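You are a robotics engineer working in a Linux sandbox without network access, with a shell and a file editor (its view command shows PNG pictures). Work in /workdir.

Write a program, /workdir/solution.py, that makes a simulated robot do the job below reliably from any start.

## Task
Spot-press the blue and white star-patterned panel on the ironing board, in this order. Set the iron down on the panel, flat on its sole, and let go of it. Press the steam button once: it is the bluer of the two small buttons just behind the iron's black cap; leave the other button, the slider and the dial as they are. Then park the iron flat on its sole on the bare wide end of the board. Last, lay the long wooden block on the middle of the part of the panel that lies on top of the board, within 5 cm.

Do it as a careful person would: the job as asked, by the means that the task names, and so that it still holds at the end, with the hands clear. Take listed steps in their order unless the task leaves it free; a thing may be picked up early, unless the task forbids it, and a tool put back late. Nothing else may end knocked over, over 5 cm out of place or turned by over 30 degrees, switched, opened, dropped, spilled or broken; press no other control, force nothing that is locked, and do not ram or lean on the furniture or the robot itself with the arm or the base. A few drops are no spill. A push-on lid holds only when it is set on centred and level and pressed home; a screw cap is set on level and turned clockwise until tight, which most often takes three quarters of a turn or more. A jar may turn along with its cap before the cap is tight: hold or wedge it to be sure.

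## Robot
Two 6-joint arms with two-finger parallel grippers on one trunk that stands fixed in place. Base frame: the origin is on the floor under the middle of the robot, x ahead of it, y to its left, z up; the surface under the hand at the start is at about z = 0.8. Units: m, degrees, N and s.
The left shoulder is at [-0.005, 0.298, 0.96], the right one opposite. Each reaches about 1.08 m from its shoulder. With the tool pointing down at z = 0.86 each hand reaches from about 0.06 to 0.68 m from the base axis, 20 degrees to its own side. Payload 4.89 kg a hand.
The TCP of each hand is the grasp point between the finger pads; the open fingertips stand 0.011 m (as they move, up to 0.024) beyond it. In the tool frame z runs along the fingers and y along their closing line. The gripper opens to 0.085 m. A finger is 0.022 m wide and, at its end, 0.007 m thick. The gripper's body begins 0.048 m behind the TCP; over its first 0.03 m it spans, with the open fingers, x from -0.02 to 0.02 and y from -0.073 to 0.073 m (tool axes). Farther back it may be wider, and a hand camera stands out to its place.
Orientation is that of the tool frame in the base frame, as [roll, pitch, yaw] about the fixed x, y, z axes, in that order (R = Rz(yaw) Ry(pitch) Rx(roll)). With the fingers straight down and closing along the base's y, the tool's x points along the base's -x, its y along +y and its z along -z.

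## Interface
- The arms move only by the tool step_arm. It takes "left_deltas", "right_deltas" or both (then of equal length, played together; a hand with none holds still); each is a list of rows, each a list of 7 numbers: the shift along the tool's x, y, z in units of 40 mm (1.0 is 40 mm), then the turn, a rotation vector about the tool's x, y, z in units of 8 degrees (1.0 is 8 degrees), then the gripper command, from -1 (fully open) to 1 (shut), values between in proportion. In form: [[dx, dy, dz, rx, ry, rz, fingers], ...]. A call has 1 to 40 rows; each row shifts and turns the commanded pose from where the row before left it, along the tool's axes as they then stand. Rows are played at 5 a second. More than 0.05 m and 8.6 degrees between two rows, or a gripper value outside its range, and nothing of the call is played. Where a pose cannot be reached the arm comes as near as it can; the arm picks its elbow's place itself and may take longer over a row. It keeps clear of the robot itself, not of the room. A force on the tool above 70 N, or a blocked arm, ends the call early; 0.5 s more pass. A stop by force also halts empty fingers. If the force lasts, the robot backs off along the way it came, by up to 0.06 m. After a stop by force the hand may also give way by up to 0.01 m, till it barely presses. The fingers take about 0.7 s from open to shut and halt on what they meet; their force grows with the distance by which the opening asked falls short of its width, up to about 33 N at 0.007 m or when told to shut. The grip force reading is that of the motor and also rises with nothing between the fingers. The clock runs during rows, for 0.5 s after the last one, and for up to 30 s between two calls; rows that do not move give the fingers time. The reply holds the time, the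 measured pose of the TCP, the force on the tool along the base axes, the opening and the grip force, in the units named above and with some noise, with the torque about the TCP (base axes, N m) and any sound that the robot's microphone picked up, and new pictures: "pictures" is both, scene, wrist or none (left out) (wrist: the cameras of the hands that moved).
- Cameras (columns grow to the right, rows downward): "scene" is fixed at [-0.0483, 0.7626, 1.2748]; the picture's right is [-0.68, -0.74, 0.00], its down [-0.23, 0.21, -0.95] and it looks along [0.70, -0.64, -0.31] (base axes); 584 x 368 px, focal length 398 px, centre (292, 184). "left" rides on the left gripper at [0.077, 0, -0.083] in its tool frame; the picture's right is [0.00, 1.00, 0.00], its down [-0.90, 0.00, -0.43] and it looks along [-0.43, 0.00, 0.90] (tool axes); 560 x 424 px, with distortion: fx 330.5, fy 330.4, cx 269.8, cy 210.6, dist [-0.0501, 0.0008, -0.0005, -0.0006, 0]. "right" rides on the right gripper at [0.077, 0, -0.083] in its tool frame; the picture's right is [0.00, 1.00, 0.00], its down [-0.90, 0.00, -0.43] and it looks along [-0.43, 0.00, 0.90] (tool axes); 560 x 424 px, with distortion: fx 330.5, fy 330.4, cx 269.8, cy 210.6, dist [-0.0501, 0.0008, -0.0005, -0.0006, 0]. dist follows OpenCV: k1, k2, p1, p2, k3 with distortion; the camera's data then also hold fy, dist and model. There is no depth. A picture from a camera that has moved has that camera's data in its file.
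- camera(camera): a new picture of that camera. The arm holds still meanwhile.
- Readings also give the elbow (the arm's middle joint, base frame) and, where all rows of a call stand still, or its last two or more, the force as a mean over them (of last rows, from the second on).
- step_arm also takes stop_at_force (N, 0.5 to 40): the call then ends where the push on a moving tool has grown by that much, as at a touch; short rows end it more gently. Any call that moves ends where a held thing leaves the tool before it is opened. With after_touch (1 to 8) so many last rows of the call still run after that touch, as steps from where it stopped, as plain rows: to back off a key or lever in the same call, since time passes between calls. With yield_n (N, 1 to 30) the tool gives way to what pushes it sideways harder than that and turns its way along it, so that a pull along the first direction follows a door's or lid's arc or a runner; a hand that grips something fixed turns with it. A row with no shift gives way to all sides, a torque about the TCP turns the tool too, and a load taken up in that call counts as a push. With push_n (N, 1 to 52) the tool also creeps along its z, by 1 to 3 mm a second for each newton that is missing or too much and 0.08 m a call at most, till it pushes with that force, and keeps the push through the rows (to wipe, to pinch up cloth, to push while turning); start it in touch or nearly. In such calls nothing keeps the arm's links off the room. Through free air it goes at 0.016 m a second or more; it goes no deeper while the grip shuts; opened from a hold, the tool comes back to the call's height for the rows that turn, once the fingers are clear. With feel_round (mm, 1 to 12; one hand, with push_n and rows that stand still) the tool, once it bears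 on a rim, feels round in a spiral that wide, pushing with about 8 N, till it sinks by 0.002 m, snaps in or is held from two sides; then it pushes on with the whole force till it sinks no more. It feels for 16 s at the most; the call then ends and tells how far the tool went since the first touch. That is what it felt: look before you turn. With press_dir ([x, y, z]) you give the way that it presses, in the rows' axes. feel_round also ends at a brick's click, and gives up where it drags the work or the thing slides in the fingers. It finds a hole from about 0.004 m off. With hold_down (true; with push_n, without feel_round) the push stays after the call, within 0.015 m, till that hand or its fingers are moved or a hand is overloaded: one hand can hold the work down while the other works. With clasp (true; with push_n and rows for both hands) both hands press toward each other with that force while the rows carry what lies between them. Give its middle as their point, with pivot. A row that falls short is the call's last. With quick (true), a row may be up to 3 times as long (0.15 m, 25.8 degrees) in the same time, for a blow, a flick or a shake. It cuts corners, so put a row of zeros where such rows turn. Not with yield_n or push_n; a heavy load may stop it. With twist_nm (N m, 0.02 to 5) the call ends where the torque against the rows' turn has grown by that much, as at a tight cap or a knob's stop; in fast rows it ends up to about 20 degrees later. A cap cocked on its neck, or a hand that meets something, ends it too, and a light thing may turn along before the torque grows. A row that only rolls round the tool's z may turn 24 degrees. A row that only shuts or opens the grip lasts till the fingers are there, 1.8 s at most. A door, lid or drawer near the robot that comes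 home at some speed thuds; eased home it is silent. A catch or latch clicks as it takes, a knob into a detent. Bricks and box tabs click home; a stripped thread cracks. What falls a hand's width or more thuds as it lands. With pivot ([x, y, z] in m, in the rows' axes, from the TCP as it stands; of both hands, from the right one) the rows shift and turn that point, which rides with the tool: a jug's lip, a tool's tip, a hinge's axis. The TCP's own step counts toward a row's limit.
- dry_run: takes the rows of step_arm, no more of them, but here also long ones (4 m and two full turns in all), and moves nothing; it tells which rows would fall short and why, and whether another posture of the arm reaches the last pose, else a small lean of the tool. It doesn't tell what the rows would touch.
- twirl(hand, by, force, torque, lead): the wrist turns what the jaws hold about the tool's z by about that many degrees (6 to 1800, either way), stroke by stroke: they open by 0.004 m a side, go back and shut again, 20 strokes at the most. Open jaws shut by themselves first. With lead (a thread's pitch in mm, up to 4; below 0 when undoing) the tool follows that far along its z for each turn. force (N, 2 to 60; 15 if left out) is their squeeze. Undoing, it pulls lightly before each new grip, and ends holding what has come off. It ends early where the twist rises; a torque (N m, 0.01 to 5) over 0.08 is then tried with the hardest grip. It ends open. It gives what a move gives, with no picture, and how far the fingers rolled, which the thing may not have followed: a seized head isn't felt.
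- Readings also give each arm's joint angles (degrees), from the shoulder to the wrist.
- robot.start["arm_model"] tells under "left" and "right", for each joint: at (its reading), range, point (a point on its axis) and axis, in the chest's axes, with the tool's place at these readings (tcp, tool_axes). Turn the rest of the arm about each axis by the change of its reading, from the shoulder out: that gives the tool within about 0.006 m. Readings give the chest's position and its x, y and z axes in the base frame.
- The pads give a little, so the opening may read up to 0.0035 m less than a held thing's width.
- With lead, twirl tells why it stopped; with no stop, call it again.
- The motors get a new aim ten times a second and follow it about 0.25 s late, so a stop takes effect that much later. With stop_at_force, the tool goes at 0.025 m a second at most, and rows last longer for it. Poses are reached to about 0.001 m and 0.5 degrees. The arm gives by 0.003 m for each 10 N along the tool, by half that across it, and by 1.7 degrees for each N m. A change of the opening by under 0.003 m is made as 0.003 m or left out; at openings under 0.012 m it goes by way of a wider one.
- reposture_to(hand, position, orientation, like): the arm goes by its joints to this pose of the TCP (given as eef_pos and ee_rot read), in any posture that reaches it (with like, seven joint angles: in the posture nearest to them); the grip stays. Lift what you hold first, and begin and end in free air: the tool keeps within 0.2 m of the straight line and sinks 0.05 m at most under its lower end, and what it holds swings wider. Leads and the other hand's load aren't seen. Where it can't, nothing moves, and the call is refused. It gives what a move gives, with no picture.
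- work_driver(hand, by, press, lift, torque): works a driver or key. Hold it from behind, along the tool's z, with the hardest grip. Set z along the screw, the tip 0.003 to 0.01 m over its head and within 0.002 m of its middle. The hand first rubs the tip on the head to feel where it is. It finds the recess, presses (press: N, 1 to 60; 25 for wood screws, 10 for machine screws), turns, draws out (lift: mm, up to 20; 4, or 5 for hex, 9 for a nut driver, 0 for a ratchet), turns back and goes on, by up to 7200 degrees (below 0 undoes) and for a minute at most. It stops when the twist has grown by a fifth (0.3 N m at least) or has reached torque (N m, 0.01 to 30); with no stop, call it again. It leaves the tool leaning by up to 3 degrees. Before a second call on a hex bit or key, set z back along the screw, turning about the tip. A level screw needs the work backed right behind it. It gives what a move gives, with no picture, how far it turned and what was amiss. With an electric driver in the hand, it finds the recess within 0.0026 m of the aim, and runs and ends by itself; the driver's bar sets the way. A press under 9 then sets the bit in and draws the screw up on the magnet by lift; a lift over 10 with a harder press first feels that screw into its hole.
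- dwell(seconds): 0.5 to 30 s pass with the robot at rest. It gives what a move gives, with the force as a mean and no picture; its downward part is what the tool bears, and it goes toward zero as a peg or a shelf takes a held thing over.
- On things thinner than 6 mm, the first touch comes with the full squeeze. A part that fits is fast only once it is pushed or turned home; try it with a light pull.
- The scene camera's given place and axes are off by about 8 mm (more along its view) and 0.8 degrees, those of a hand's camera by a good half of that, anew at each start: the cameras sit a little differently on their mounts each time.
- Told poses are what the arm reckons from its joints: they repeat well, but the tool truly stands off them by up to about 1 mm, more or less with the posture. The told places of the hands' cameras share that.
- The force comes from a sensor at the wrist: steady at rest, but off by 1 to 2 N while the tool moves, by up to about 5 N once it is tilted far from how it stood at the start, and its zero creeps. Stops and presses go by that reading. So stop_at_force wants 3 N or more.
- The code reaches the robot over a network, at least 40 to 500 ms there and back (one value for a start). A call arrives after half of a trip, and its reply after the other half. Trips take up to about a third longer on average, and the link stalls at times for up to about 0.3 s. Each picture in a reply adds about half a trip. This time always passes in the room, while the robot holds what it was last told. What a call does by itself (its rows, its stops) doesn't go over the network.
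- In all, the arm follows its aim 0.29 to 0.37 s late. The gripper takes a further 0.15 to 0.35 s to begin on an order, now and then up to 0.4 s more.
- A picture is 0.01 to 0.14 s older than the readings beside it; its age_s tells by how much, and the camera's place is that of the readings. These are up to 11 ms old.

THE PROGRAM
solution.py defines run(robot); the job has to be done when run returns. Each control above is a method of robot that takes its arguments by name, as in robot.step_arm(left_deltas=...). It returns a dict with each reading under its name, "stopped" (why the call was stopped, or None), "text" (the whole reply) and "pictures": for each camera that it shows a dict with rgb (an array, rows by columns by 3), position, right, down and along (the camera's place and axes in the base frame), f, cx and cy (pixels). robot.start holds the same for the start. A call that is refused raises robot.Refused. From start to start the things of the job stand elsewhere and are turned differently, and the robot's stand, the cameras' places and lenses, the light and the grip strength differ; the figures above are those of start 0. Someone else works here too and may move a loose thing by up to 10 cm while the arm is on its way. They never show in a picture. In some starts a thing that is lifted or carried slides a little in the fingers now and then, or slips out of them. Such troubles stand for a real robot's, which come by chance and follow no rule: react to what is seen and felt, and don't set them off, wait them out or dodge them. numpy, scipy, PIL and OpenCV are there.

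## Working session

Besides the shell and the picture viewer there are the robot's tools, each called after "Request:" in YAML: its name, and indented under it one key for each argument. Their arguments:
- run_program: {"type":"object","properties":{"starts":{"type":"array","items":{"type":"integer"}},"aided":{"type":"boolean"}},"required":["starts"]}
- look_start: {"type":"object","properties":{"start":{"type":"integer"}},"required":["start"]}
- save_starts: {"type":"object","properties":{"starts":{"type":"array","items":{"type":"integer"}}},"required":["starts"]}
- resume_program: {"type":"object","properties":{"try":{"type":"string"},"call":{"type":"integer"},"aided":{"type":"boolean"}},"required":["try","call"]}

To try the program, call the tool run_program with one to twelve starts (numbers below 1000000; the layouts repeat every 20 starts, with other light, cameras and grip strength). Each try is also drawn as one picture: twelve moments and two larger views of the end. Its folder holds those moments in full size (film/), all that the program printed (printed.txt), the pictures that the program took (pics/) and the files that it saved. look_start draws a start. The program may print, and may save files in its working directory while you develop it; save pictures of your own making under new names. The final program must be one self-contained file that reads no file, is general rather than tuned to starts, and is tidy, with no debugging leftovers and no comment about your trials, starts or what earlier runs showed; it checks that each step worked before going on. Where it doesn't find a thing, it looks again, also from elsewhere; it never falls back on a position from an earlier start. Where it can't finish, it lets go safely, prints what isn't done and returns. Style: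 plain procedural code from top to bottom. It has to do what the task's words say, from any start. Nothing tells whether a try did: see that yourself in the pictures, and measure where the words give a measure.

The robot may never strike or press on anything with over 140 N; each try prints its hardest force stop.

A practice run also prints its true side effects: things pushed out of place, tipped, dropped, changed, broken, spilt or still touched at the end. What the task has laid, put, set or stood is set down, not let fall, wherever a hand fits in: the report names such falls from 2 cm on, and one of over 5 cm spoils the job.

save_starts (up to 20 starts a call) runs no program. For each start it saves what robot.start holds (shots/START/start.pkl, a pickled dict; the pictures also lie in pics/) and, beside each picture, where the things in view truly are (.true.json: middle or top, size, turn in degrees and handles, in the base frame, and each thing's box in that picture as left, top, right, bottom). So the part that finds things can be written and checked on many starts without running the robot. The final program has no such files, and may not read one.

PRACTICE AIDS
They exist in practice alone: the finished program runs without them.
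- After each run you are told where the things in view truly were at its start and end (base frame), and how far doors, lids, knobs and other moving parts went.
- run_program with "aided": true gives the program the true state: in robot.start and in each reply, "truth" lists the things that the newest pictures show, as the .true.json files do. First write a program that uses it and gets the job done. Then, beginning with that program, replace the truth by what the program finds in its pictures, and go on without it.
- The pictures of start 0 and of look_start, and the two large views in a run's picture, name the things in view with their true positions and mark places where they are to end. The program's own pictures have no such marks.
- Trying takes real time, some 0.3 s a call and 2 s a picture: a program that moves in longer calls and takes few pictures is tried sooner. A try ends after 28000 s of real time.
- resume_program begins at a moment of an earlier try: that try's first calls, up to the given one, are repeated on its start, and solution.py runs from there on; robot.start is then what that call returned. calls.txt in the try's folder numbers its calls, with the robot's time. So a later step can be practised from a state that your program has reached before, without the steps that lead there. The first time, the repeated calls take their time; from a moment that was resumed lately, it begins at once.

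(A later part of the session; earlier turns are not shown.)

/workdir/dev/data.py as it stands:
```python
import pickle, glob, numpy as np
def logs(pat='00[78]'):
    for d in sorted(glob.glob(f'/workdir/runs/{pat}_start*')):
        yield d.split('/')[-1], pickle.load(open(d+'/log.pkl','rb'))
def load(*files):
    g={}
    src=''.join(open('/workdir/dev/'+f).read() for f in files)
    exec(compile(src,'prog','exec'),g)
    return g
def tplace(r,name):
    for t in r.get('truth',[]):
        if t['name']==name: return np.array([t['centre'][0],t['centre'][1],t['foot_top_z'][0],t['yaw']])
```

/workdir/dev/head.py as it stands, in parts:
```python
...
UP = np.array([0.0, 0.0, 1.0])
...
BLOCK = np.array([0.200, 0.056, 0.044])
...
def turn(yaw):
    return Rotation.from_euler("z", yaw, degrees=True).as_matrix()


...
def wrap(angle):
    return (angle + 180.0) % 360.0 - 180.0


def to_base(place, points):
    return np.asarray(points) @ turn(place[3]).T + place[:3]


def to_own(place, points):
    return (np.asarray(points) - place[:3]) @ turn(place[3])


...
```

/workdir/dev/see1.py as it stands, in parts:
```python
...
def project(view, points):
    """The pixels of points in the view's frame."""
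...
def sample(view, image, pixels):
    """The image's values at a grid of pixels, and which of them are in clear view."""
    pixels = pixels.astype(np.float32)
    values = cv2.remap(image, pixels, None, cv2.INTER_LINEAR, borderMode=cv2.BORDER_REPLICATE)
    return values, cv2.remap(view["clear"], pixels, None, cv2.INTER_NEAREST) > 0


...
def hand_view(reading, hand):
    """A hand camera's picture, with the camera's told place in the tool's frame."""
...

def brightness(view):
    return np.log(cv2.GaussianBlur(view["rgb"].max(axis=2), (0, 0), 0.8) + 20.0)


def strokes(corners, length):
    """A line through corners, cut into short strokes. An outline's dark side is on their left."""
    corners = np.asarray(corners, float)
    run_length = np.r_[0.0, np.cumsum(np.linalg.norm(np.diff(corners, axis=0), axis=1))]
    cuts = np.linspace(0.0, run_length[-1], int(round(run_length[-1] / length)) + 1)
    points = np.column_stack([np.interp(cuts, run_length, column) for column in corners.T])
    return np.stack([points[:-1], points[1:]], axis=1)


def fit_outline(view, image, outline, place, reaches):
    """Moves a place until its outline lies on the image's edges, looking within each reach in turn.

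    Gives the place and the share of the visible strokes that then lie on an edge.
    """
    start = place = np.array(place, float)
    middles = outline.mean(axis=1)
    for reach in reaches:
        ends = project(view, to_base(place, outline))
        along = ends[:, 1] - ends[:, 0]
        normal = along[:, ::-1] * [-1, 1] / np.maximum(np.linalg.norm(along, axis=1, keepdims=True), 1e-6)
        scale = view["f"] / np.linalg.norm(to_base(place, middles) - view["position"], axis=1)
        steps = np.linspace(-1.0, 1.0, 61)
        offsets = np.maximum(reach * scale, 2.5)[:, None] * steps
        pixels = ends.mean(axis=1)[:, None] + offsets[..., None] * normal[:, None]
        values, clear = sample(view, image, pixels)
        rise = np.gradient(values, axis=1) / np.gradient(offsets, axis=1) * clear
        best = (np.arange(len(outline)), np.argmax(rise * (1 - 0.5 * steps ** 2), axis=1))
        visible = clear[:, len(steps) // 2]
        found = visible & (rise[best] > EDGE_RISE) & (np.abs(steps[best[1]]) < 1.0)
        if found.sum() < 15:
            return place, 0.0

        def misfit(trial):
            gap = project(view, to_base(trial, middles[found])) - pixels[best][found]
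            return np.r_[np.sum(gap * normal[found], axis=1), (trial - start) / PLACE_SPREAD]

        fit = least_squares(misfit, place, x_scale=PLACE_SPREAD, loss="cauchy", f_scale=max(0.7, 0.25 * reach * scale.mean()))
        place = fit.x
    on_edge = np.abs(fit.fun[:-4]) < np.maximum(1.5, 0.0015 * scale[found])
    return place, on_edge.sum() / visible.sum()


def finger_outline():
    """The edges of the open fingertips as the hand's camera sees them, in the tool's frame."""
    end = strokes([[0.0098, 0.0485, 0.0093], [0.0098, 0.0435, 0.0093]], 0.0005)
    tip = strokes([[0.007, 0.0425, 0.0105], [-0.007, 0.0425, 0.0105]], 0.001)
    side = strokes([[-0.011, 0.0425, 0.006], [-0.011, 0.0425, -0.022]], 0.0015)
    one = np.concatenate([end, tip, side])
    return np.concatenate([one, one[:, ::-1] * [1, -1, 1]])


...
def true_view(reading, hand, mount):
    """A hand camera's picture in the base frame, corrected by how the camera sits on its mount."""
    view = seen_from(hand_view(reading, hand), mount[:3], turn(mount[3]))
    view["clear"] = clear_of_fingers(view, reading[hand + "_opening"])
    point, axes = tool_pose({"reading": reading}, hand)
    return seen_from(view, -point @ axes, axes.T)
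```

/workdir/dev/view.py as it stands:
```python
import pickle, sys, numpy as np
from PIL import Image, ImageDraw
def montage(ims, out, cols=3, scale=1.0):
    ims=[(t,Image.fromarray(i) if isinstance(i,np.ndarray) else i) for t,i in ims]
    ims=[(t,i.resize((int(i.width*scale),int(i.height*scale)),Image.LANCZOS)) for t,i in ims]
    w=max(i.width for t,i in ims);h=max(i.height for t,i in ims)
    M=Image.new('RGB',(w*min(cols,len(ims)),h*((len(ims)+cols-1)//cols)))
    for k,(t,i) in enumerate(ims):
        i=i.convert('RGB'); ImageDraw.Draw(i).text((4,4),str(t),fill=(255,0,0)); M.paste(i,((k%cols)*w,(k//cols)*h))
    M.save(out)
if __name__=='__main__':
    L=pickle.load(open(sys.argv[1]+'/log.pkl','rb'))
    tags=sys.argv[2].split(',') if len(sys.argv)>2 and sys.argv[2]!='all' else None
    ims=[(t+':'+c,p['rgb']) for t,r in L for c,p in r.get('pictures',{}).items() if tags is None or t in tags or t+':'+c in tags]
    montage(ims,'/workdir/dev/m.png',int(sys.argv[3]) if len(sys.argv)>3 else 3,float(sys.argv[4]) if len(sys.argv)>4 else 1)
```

View /workdir/dev/m.png

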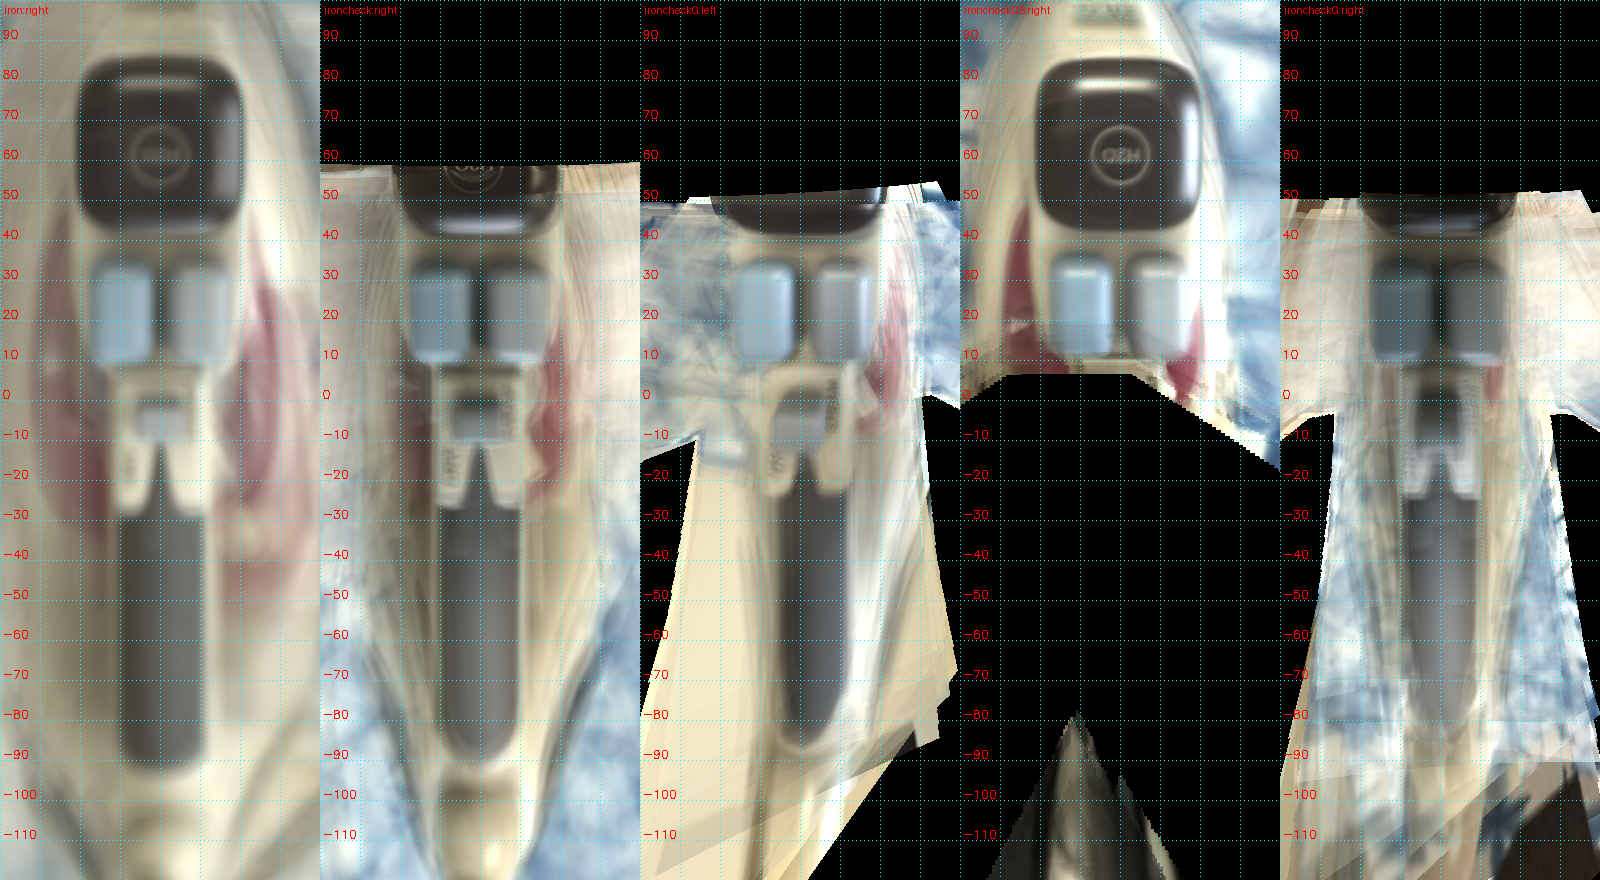

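View /workdir/dev/m2.png

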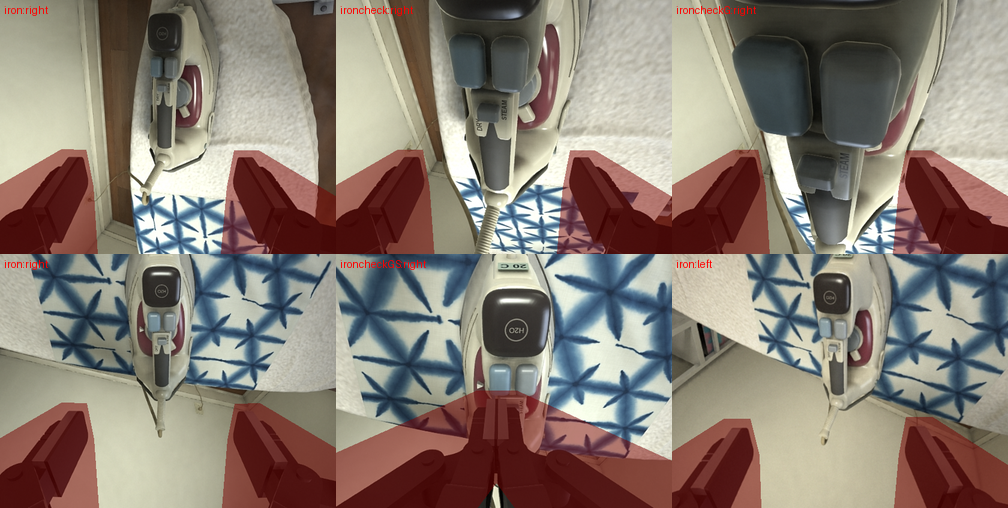

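```bash
cd /workdir/dev; cat > see2.py <<'EOF'


def level_grid(place, half, step):
    """A square of points round a place; its columns run along the place's x, its rows along y."""
    span = np.arange(-half, half + step / 2, step)
    return to_base(place, np.stack(np.meshgrid(span, span, [0.0]), axis=-1)[:, :, 0])


def match_outline(view, image, outline, centre, half, step):
    """The places near a centre where an outline lies best along the image's edges, best first."""
    middles = outline.mean(axis=1)
    grid = level_grid(np.array([*(centre + middles[:, 2].mean() * UP), 0.0]), half, step)
    values, clear = sample(view, image, project(view, grid))
    slope = np.dstack(np.gradient(values)[::-1])
    slope *= clear[..., None] / np.hypot(np.linalg.norm(slope, axis=2, keepdims=True), 2 * EDGE_RISE)
    slope = cv2.GaussianBlur(slope, (0, 0), 1.0)
    outward = np.cross(outline[:, 1] - outline[:, 0], UP)
    outward /= np.linalg.norm(outward, axis=1, keepdims=True)
    radius = int(np.hypot(middles[:, 0], middles[:, 1]).max() / step) + 2
    matches = []
    for yaw in range(0, 360, 4):
        template = np.zeros((2 * radius + 1, 2 * radius + 1, 2), np.float32)
        columns, rows, _ = np.round(middles @ turn(yaw).T / step).astype(int).T + radius
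        np.add.at(template, (rows, columns), (outward @ turn(yaw).T)[:, :2])
        _, score, _, (column, row) = cv2.minMaxLoc(cv2.matchTemplate(slope, template, cv2.TM_CCORR))
        matches.append((score / len(outline), [*grid[row + radius, column + radius, :2], centre[2], yaw]))
    return [(s, np.array(place)) for s, place in sorted(matches, reverse=True)]


def rounded(centre, half_x, half_y, first=0, last=360):
    """Corners along a rounded rectangle, anticlockwise."""
    angles = np.radians(np.linspace(first, last, 90))
    circle = np.column_stack([np.cos(angles), np.sin(angles), 0 * angles])
    return centre + np.sign(circle) * np.abs(circle) ** 0.45 * [half_x, half_y, 0]


def iron_outline():
    """The black cap, the gap between the buttons and the dark strip on the handle, in the iron's frame."""
    cap = strokes(rounded([0.0637, 0.0, 0.129], 0.0217, 0.021), 0.003)
    strip = np.array([[-0.031, 0.0102, 0.127], [-0.083, 0.0102, 0.127], [-0.089, 0.007, 0.127], [-0.0915, 0.0, 0.128]])
    gap = np.array([[0.031, 0.002, 0.129], [0.013, 0.002, 0.129]])
    left = np.concatenate([strokes(strip, 0.003), strokes(gap, 0.003)])
    return np.concatenate([cap, left, left[:, ::-1] * [1, -1, 1]])


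def block_outline():
    """The block's top, which is lighter than what lies round it."""
    x, y, z = BLOCK * [0.5, 0.5, 1.0]
    corners = np.array([[x, y, z], [x, -y, z], [-x, -y, z], [-x, y, z], [x, y, z]])
    return np.concatenate([strokes(corners[k:k + 2], 0.004)[1:-1] for k in range(4)])
EOF
cat > t3.py <<'EOF'
from data import *; import cv2, time, sys
g=load('head.py','motion.py','see1.py','see2.py'); g.update(EDGE_RISE=0.03,PLACE_SPREAD=np.array([0.01,0.01,0.01,5.0])); globals().update(g)
def mounts(L):
    M={}
    for t,r in L:
        if t.startswith('survey'):
            h=t.split(':')[1]; v=hand_view(r,h); b=brightness(v)
            fits=[fit_outline(v,b,finger_outline(),[x,0,z,0],(0.012,0.008,0.005,0.003,0.0015,0.001)) for x,z in ((0,0),(0.006,-0.008),(-0.006,0.008))]
            M[h],M[h+'s']=max(fits,key=lambda f:f[1])
    return M
def err(p,P,ref=(0,0,0.13)):
    return np.r_[to_own(P,to_base(p,ref))-ref, wrap(p[3]-P[3])/1000]*1000
if __name__=='__main__':
    R={}
    for n,L in logs():
        M=mounts(L)
        if min(M['rights'],M['lefts'])<0.95: print(n,M)
        for t,r in L:
            if t.startswith('iron') or t=='survey:right':
                h=t.split(':')[1]; v=true_view(r,h,M[h]); P=tplace(r,'steam iron'); b=brightness(v); t0=time.time()
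                ms=0;second=0
                if t.startswith('iron:') or t.startswith('survey'):
                    c=match_outline(v,b,iron_outline(),P[:3]+[0.02,0.02,0.005],*((0.27,0.0025) if t[0]=='i' else (0.5,0.003)))
                    ms,p0=c[0]; second=([s for s,p in c if np.linalg.norm(p[:2]-p0[:2])>0.03]+[0])[0]
                    p,s=fit_outline(v,b,iron_outline(),p0,(0.006,0.004,0.002,0.0015))
                else:
                    p,s=fit_outline(v,b,iron_outline(),P+[0.001,-0.001,0.001,1],(0.004,0.002,0.0015))
                w=[fit_outline(v,b,iron_outline(),np.r_[to_base(P,d),P[3]],(0.004,0.002,0.0015))[1] for d in ([0.03,0,0],[-0.03,0,0],[0,0.02,0],[0.02,-0.04,0])]
                R.setdefault(t.split(':')[0],[]).append([*err(p,P,(0.022,0,0.13)),s,ms,second,max(w),time.time()-t0])
    np.set_printoptions(suppress=True,linewidth=150,precision=2)
    for t,a in R.items():
        a=np.array(a); print(t,len(a)); print(' mean',a.mean(0)); print(' std ',a.std(0)); print(' min ',a.min(0)); print(' max ',a.max(0))
EOF
python3 t3.py
```

```text
survey 18
 mean [-27.7  -25.7    7.75  11.45   0.94   0.68   0.51   0.73   0.56]
 std  [71.99 49.47  4.18 39.74  0.07  0.08  0.04  0.08  0.02]
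 min  [-324.19 -229.08   -8.73    0.87    0.69    0.44    0.43    0.63    0.53]
 max  [ -1.98  -7.43  12.23 175.3    1.     0.76   0.62   0.85   0.62]
iron 78
 mean [-2.38  0.46  0.85  1.51  0.95  0.54  0.4   0.64  0.34]
 std  [19.43  3.05  2.57 20.45  0.07  0.05  0.03  0.05  0.01]
 min  [-172.28   -3.57   -6.8    -8.4     0.63    0.43    0.34    0.53    0.31]
 max  [  3.78  14.86   4.83 179.73   1.     0.66   0.47   0.77   0.37]
ironcheck 39
 mean [-0.08 -0.47  0.42  0.41  0.98  0.    0.    0.7   0.08]
 std  [1.41 1.02 1.23 0.65 0.05 0.   0.   0.06 0.01]
 min  [-2.78 -2.15 -1.91 -0.87  0.71  0.    0.    0.59  0.06]
 max  [5.64 2.37 3.71 1.47 1.   0.   0.   0.84 0.11]
ironcheckG 39
 mean [ 3.81  0.21 -0.44  0.53  0.84  0.    0.    0.73  0.07]
 std  [12.02  1.46  3.83  0.82  0.16  0.    0.    0.08  0.01]
 min  [-10.07  -3.61  -5.47  -1.04   0.4    0.     0.     0.54   0.06]
 max  [39.88  4.37 10.58  2.61  1.    0.    0.    0.9   0.09]
ironcheckGS 18
 mean [-0.09 -0.37 -1.63  0.71  1.    0.    0.    0.6   0.09]
 std  [0.52 0.75 0.79 0.57 0.01 0.   0.   0.05 0.01]
 min  [-1.13 -1.52 -3.12 -0.45  0.97  0.    0.    0.49  0.07]
 max  [ 0.85  1.12 -0.44  1.65  1.    0.    0.    0.7   0.11]
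```

```bash
cd /workdir/dev; python3 - <<'EOF'
s=open('see1.py').read()
a=s.index('def brightness'); b=s.index('def strokes')
s=s[:a]+'''def brightness(view):
    return np.log(cv2.GaussianBlur(view["rgb"].max(axis=2), (0, 0), 0.8) + 20.0)


def slopes(image):
    """How an image rises along its columns and its rows."""
    return np.dstack(np.gradient(image)[::-1])


'''+s[b:]
a=s.index('def fit_outline'); b=s.index('def finger_outline')
s=s[:a]+'''def fit_outline(view, image, outline, place, reaches):
    """Moves a place until its outline lies on the image's edges, looking within each reach in turn.

    Gives the place and the share of the visible strokes that then lie on an edge.
    """
    start = place = np.array(place, float)
    middles = outline.mean(axis=1)
    slope = slopes(image)
    steps = np.linspace(-1.0, 1.0, 61)
    for reach in reaches:
        ends = project(view, to_base(place, outline))
        along = ends[:, 1] - ends[:, 0]
        normal = along[:, ::-1] * [-1, 1] / np.maximum(np.linalg.norm(along, axis=1, keepdims=True), 1e-6)
        scale = view["f"] / np.linalg.norm(to_base(place, middles) - view["position"], axis=1)
        pixels = ends.mean(axis=1)[:, None] + (np.maximum(reach * scale, 2.5)[:, None] * steps)[..., None] * normal[:, None]
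        values, clear = sample(view, slope, pixels)
        rise = np.sum(values * normal[:, None], axis=2)
        rise *= clear & (rise > 0.9 * np.linalg.norm(values, axis=2))
        best = (np.arange(len(outline)), np.argmax(rise * (1 - 0.5 * steps ** 2), axis=1))
        visible = clear[:, len(steps) // 2]
        found = visible & (rise[best] > EDGE_RISE) & (np.abs(steps[best[1]]) < 1.0)
        if found.sum() < 15:
            return place, 0.0

        def misfit(trial):
            gap = project(view, to_base(trial, middles[found])) - pixels[best][found]
            return np.r_[np.sum(gap * normal[found], axis=1), (trial - start) / PLACE_SPREAD]

        fit = least_squares(misfit, place, x_scale=PLACE_SPREAD, loss="soft_l1", f_scale=0.5)
        place = fit.x
    on_edge = np.abs(fit.fun[:-4]) < np.maximum(1.0, 0.001 * scale[found])
    return place, on_edge.sum() / visible.sum()


'''+s[b:]
open('see1.py','w').write(s)
s=open('see2.py').read()
s=s.replace("slope = np.dstack(np.gradient(values)[::-1])","slope = slopes(values)").replace("    slope = cv2.GaussianBlur(slope, (0, 0), 1.0)\n","").replace("range(0, 360, 4)","range(0, 360, 3)")
open('see2.py','w').write(s)
s=open('t3.py').read()
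s=s.replace("                R.setdefault","""                e=err(p,P,(0.022,0,0.13))
                if np.abs(e).max()>(4 if t[0]=='i' else 25) or s<0.6:
                    im=v['rgb'].astype(np.uint8).copy()
                    for pp,col in((P,(0,255,0)),(p,(255,0,0))):
                        for q in project(v,to_base(pp,iron_outline().mean(1))): cv2.circle(im,tuple(int(round(x)) for x in q),1,col,-1)
                    bad.append((f'{n} {t} {e.round(0)} {s:.2f}',im))
                R.setdefault""").replace("    R={}","    R={}; bad=[]")+"""    from view import montage; print(len(bad)); montage(bad[::max(1,len(bad)//9)][:9],'m.png',3,1)
"""
s=s.replace("print(' std ',a.std(0)); ","")
open('t3.py','w').write(s)
EOF
python3 t3.py
```

```text
survey 18
 mean [-31.33 -31.44  13.24  11.54   0.78   0.79   0.61   0.48   0.73]
 min  [-324.51 -228.93   -9.58    0.97    0.36    0.53    0.5     0.23    0.67]
 max  [ -4.42 -11.35  37.94 175.9    0.9    0.85   0.73   0.59   0.8 ]
iron 78
 mean [-0.28 -0.69  2.42  0.15  0.92  0.84  0.54  0.43  0.44]
 min  [-3.54 -3.55 -3.55 -4.07  0.65  0.67  0.45  0.36  0.41]
 max  [2.81 2.18 5.27 1.33 0.97 0.93 0.61 0.52 0.48]
ironcheck 39
 mean [-0.16 -0.38  0.33  0.33  0.93  0.    0.    0.59  0.07]
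 min  [-2.91 -1.95 -1.29 -1.15  0.51  0.    0.    0.39  0.05]
 max  [3.62 2.13 3.52 1.71 1.   0.   0.   0.79 0.1 ]
ironcheckG 39
 mean [ 1.03 -0.07 -0.21  0.41  0.76  0.    0.    0.59  0.08]
 min  [-8.47 -3.11 -4.29 -0.89  0.38  0.    0.    0.36  0.05]
 max  [29.83  2.81 10.77  2.18  1.    0.    0.    0.82  0.1 ]
ironcheckGS 18
 mean [-0.01 -0.32 -1.47  0.67  0.99  0.    0.    0.46  0.06]
 min  [-0.96 -1.65 -3.1  -0.62  0.95  0.    0.    0.35  0.03]
 max  [ 1.02  1.25 -0.28  1.76  1.    0.    0.    0.57  0.08]
30
```

View /workdir/dev/m.png

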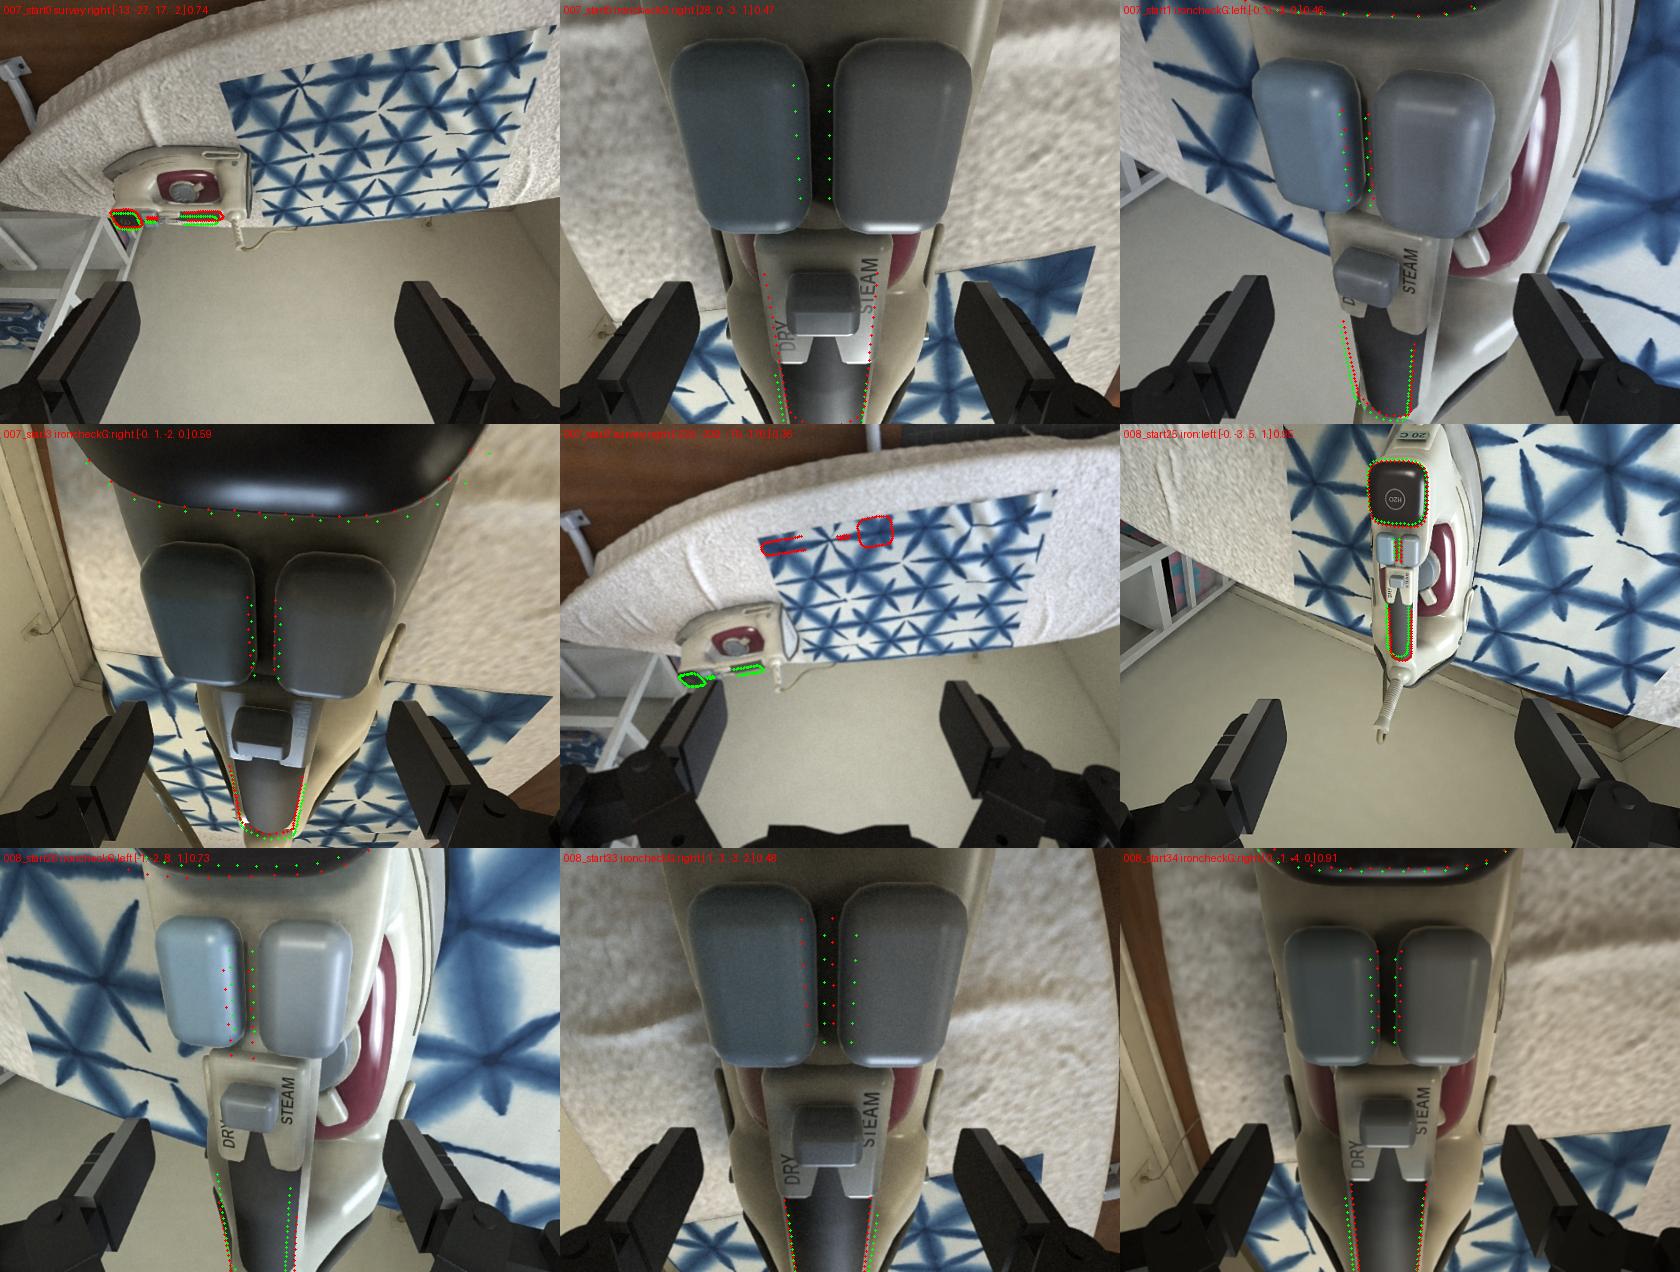

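```bash
cd /workdir/dev; python3 - <<'EOF'
s=open('see2.py').read()
s=s.replace("0.0217, 0.021)","0.0215, 0.0208)").replace("[-0.083, 0.0102, 0.127], [-0.089, 0.007, 0.127], [-0.0915, 0.0, 0.128]","[-0.084, 0.0102, 0.127], [-0.090, 0.007, 0.127], [-0.0925, 0.0, 0.128]")
open('see2.py','w').write(s)
EOF
cat > t4.py <<'EOF'
from t3 import *
from view import montage
def white(rgb):
    px=rgb.reshape(-1,3); v=px.min(1); sel=(v>np.percentile(v,70))&(px.max(1)<250)
    w=np.median(px[sel],0); return w/w[1]
def tints(v,w):
    l=np.log(cv2.GaussianBlur(v['rgb'],(0,0),0.8)/w+8); return (l[...,0]-l[...,1]).astype(np.float32),(l[...,2]-l[...,1]).astype(np.float32)
if __name__=='__main__':
  R={}; ims=[]
  for n,L in logs():
    M=mounts(L); W={}
    for t,r in L:
        if ':' not in t: continue
        h=t.split(':')[1]; v=true_view(r,h,M[h])
        if t.startswith('survey'): W[h]=white(v['rgb'])
        red,blue=tints(v,W[h]); tt=np.dstack([red,blue,np.log(v['rgb'][...,1]+8)])
        def patch(P,c,hx,hy):
            X=np.stack(np.meshgrid(np.linspace(-hx,hx,9),np.linspace(-hy,hy,9),[0.]),-1)[:,:,0]+c
            val,cl=sample(v,tt,project(v,to_base(P,X))); return val[cl] if cl.sum()>20 else None
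        if t.startswith('iron'):
            P=tplace(r,'steam iron')
            a=patch(P,[0.022,0.010,0.131],0.008,0.004); b=patch(P,[0.022,-0.010,0.131],0.008,0.004); c=patch(P,[0.0385,0,0.127],0.001,0.012)
            if a is None or b is None: print(n,t,'hidden'); continue
            f=lambda x:x[:,1]-x[:,0]
            R.setdefault(t.split(':')[0],[]).append([np.median(f(a))-np.median(f(b)),np.percentile(f(a),20)-np.percentile(f(b),80),np.median(f(b))-np.median(f(c)),np.median(f(b)),np.std(f(a)),np.std(f(b)),np.median(a[:,2])-np.median(b[:,2])])
        if t.startswith('survey') or t.startswith('iron:'):
            m=(red>0.45)&(blue>-0.15)&(blue<0.45); bl=(blue-red>0.45)&(red<0)
            im=v['rgb'].astype(np.uint8).copy(); im[m]=(255,0,0); im[bl]=(0,0,255)
            if t.startswith('survey') and n>'008': ims.append((n+t,im[:300]))
  np.set_printoptions(suppress=True,linewidth=150,precision=2)
  for t,a in R.items():
    a=np.array(a); print(t,len(a)); print(' min ',a.min(0)); print(' max ',a.max(0))
  montage(ims,'m.png',4,0.7)
EOF
python3 t4.py
```

```text
iron 78
 min  [ 0.13  0.07  0.11  0.01  0.01  0.   -0.08]
 max  [0.17 0.15 0.29 0.3  0.05 0.04 0.05]
ironcheck 39
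 min  [ 0.12  0.09  0.1  -0.    0.01  0.01 -0.12]
 max  [0.19 0.17 0.39 0.25 0.08 0.05 0.09]
ironcheckG 39
 min  [ 0.05  0.    0.13  0.    0.01  0.01 -0.28]
 max  [0.19 0.15 0.37 0.22 0.15 0.08 0.37]
ironcheckGS 18
 min  [ 0.15  0.11  0.2   0.06  0.01  0.01 -0.13]
 max  [ 0.19  0.16  0.32  0.22  0.04  0.04 -0.01]
```

View /workdir/dev/m.png

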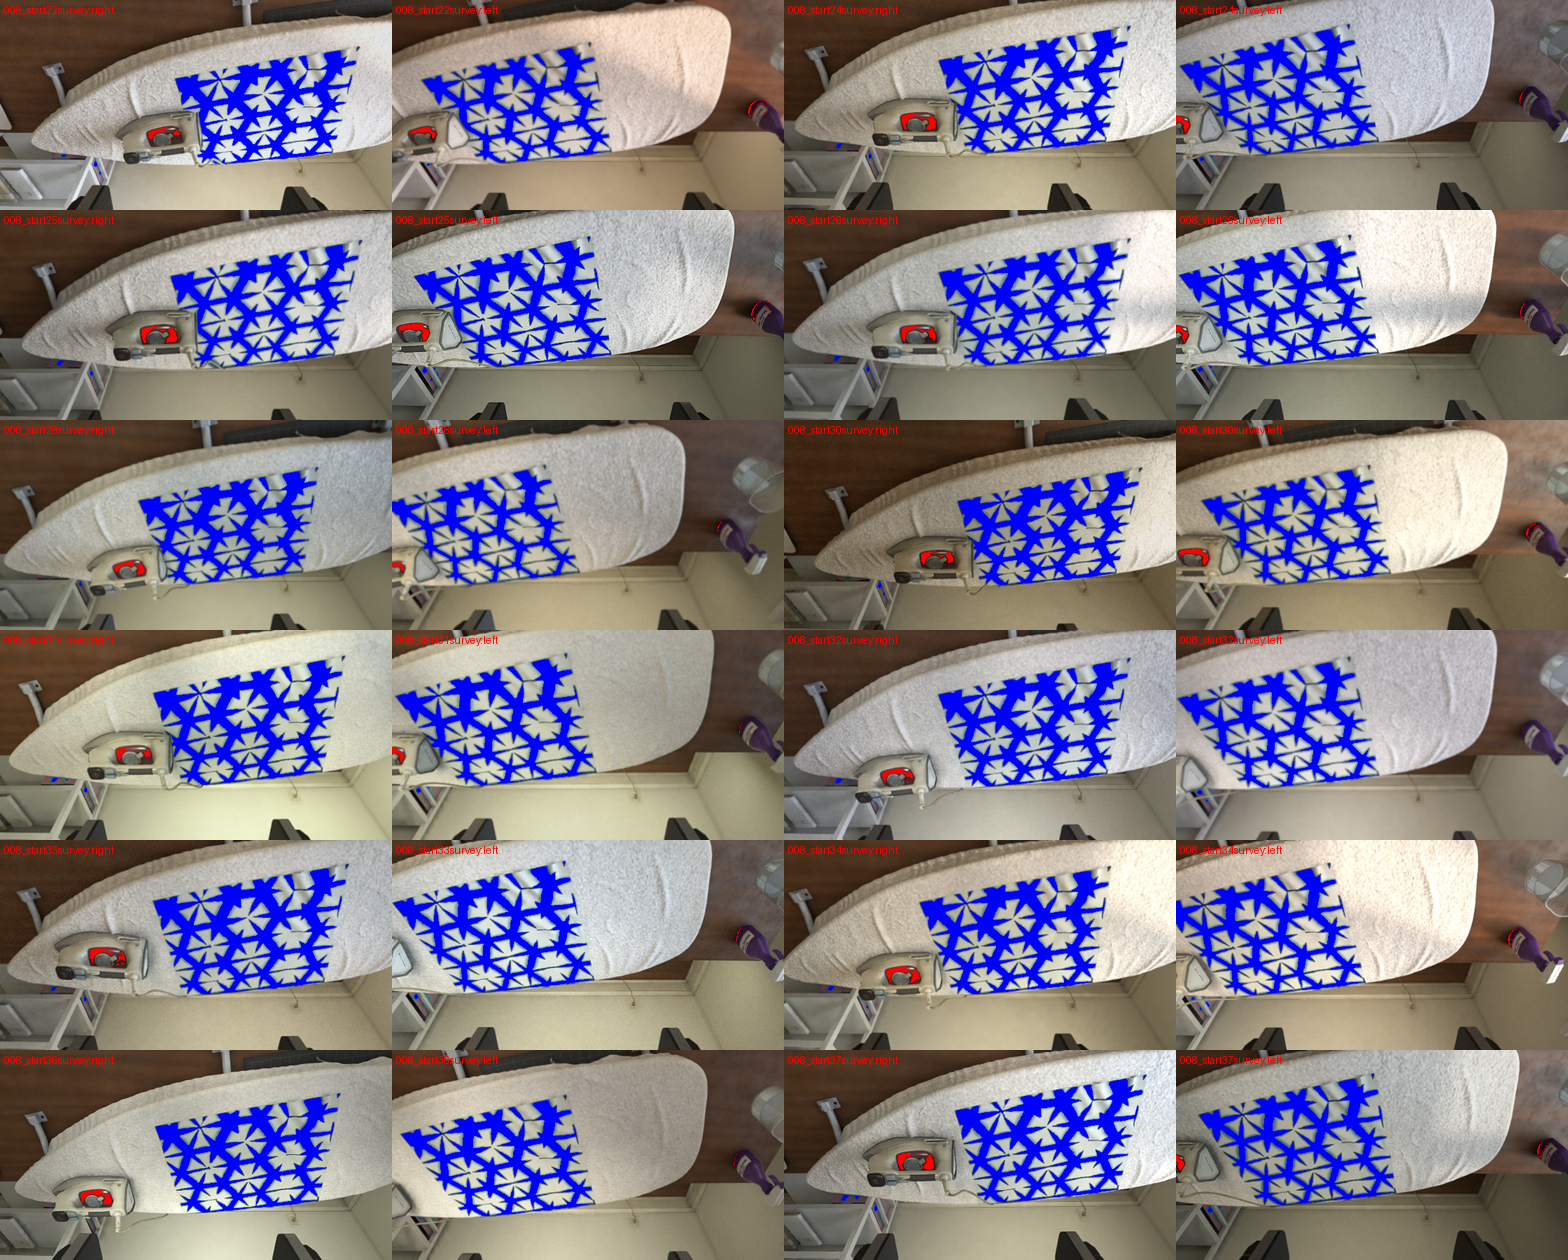

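```bash
cd /workdir/dev; cat > t5.py <<'EOF'
from t4 import *
rng=np.random.default_rng(0)
pos={};neg={}
for n,L in logs():
    M=mounts(L); W={}
    for t,r in L:
        if ':' not in t: continue
        h=t.split(':')[1]; v=true_view(r,h,M[h])
        if t.startswith('survey'): W[h]=white(v['rgb'])
        if not t.startswith('ironcheck'): continue
        red,blue=tints(v,W[h]); tt=np.dstack([red,blue,brightness(v)])
        def feats(P):
            def patch(c,hx,hy):
                X=np.stack(np.meshgrid(np.linspace(-hx,hx,9),np.linspace(-hy,hy,9),[0.]),-1)[:,:,0]+c
                val,cl=sample(v,tt,project(v,to_base(P,X))); return val.reshape(-1,3)
            a=patch([0.024,0.010,0.131],0.007,0.004); b=patch([0.024,-0.010,0.131],0.007,0.004); c=patch([0.0385,0,0.127],0.001,0.012); gp=patch([0.024,0,0.128],0.007,0.004)
            m=lambda x:np.median(x,0)
            A,B,C=m(a),m(b),m(c)
            return [(A[1]-A[0])-(B[1]-B[0]), B[0]-A[0], (B[1]-B[0])-(C[1]-C[0]), abs(A[2]-B[2]), min(A[2],B[2])-np.percentile(gp[:,2],20), A[1]-A[0]]
        P=tplace(r,'steam iron'); k=t.split(':')[0]
        for _ in range(10): pos.setdefault(k,[]).append(feats(P+rng.normal(0,1,4)*[0.0012,0.0012,0.002,0.7]))
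        for _ in range(100):
            a=rng.uniform(0,6.28); d=rng.uniform(0.015,0.1)
            neg.setdefault(k,[]).append(feats(P+[d*np.cos(a),d*np.sin(a),0,0]))
np.set_printoptions(suppress=True,linewidth=150,precision=2)
pickle.dump((pos,neg),open('pn.pkl','wb'))
for k in pos:
    p=np.array(pos[k]); q=np.array(neg[k]); print(k); print(np.percentile(p,[0,2,50,100],axis=0))
    for name,f in (('A',lambda x:(x[:,1]>0.04)&(x[:,1]<0.25)&(x[:,2]>0.04)),('B',lambda x:(x[:,1]>0.04)&(x[:,1]<0.25)&(x[:,2]>0.04)&(x[:,4]>0.03)),('C',lambda x:(x[:,0]>0.03)&(x[:,0]<0.3)&(x[:,2]>0.04)&(x[:,5]<0.55)&(x[:,5]>0.05))):
        print('  ',name,f(p).mean().round(3),f(q).mean().round(3))
EOF
python3 t5.py
```

```text
ironcheck
[[ 0.12  0.07 -0.15  0.    0.15  0.13]
 [ 0.13  0.09  0.08  0.    0.37  0.14]
 [ 0.16  0.1   0.22  0.04  0.68  0.25]
 [ 0.2   0.12  0.38  0.21  1.05  0.37]]
   A 0.982 0.026
   B 0.982 0.016
   C 0.982 0.016
ironcheckG
[[-0.05 -0.   -0.16  0.    0.05  0.12]
 [ 0.08  0.06  0.1   0.01  0.27  0.14]
 [ 0.14  0.09  0.23  0.12  0.62  0.25]
 [ 0.25  0.14  0.4   0.41  1.01  0.4 ]]
   A 0.987 0.016
   B 0.987 0.007
   C 0.987 0.015
ironcheckGS
[[0.13 0.09 0.09 0.   0.19 0.22]
 [0.15 0.09 0.13 0.   0.33 0.23]
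 [0.17 0.1  0.22 0.02 0.54 0.31]
 [0.19 0.11 0.33 0.18 0.79 0.4 ]]
   A 1.0 0.029
   B 1.0 0.018
   C 1.0 0.015
```

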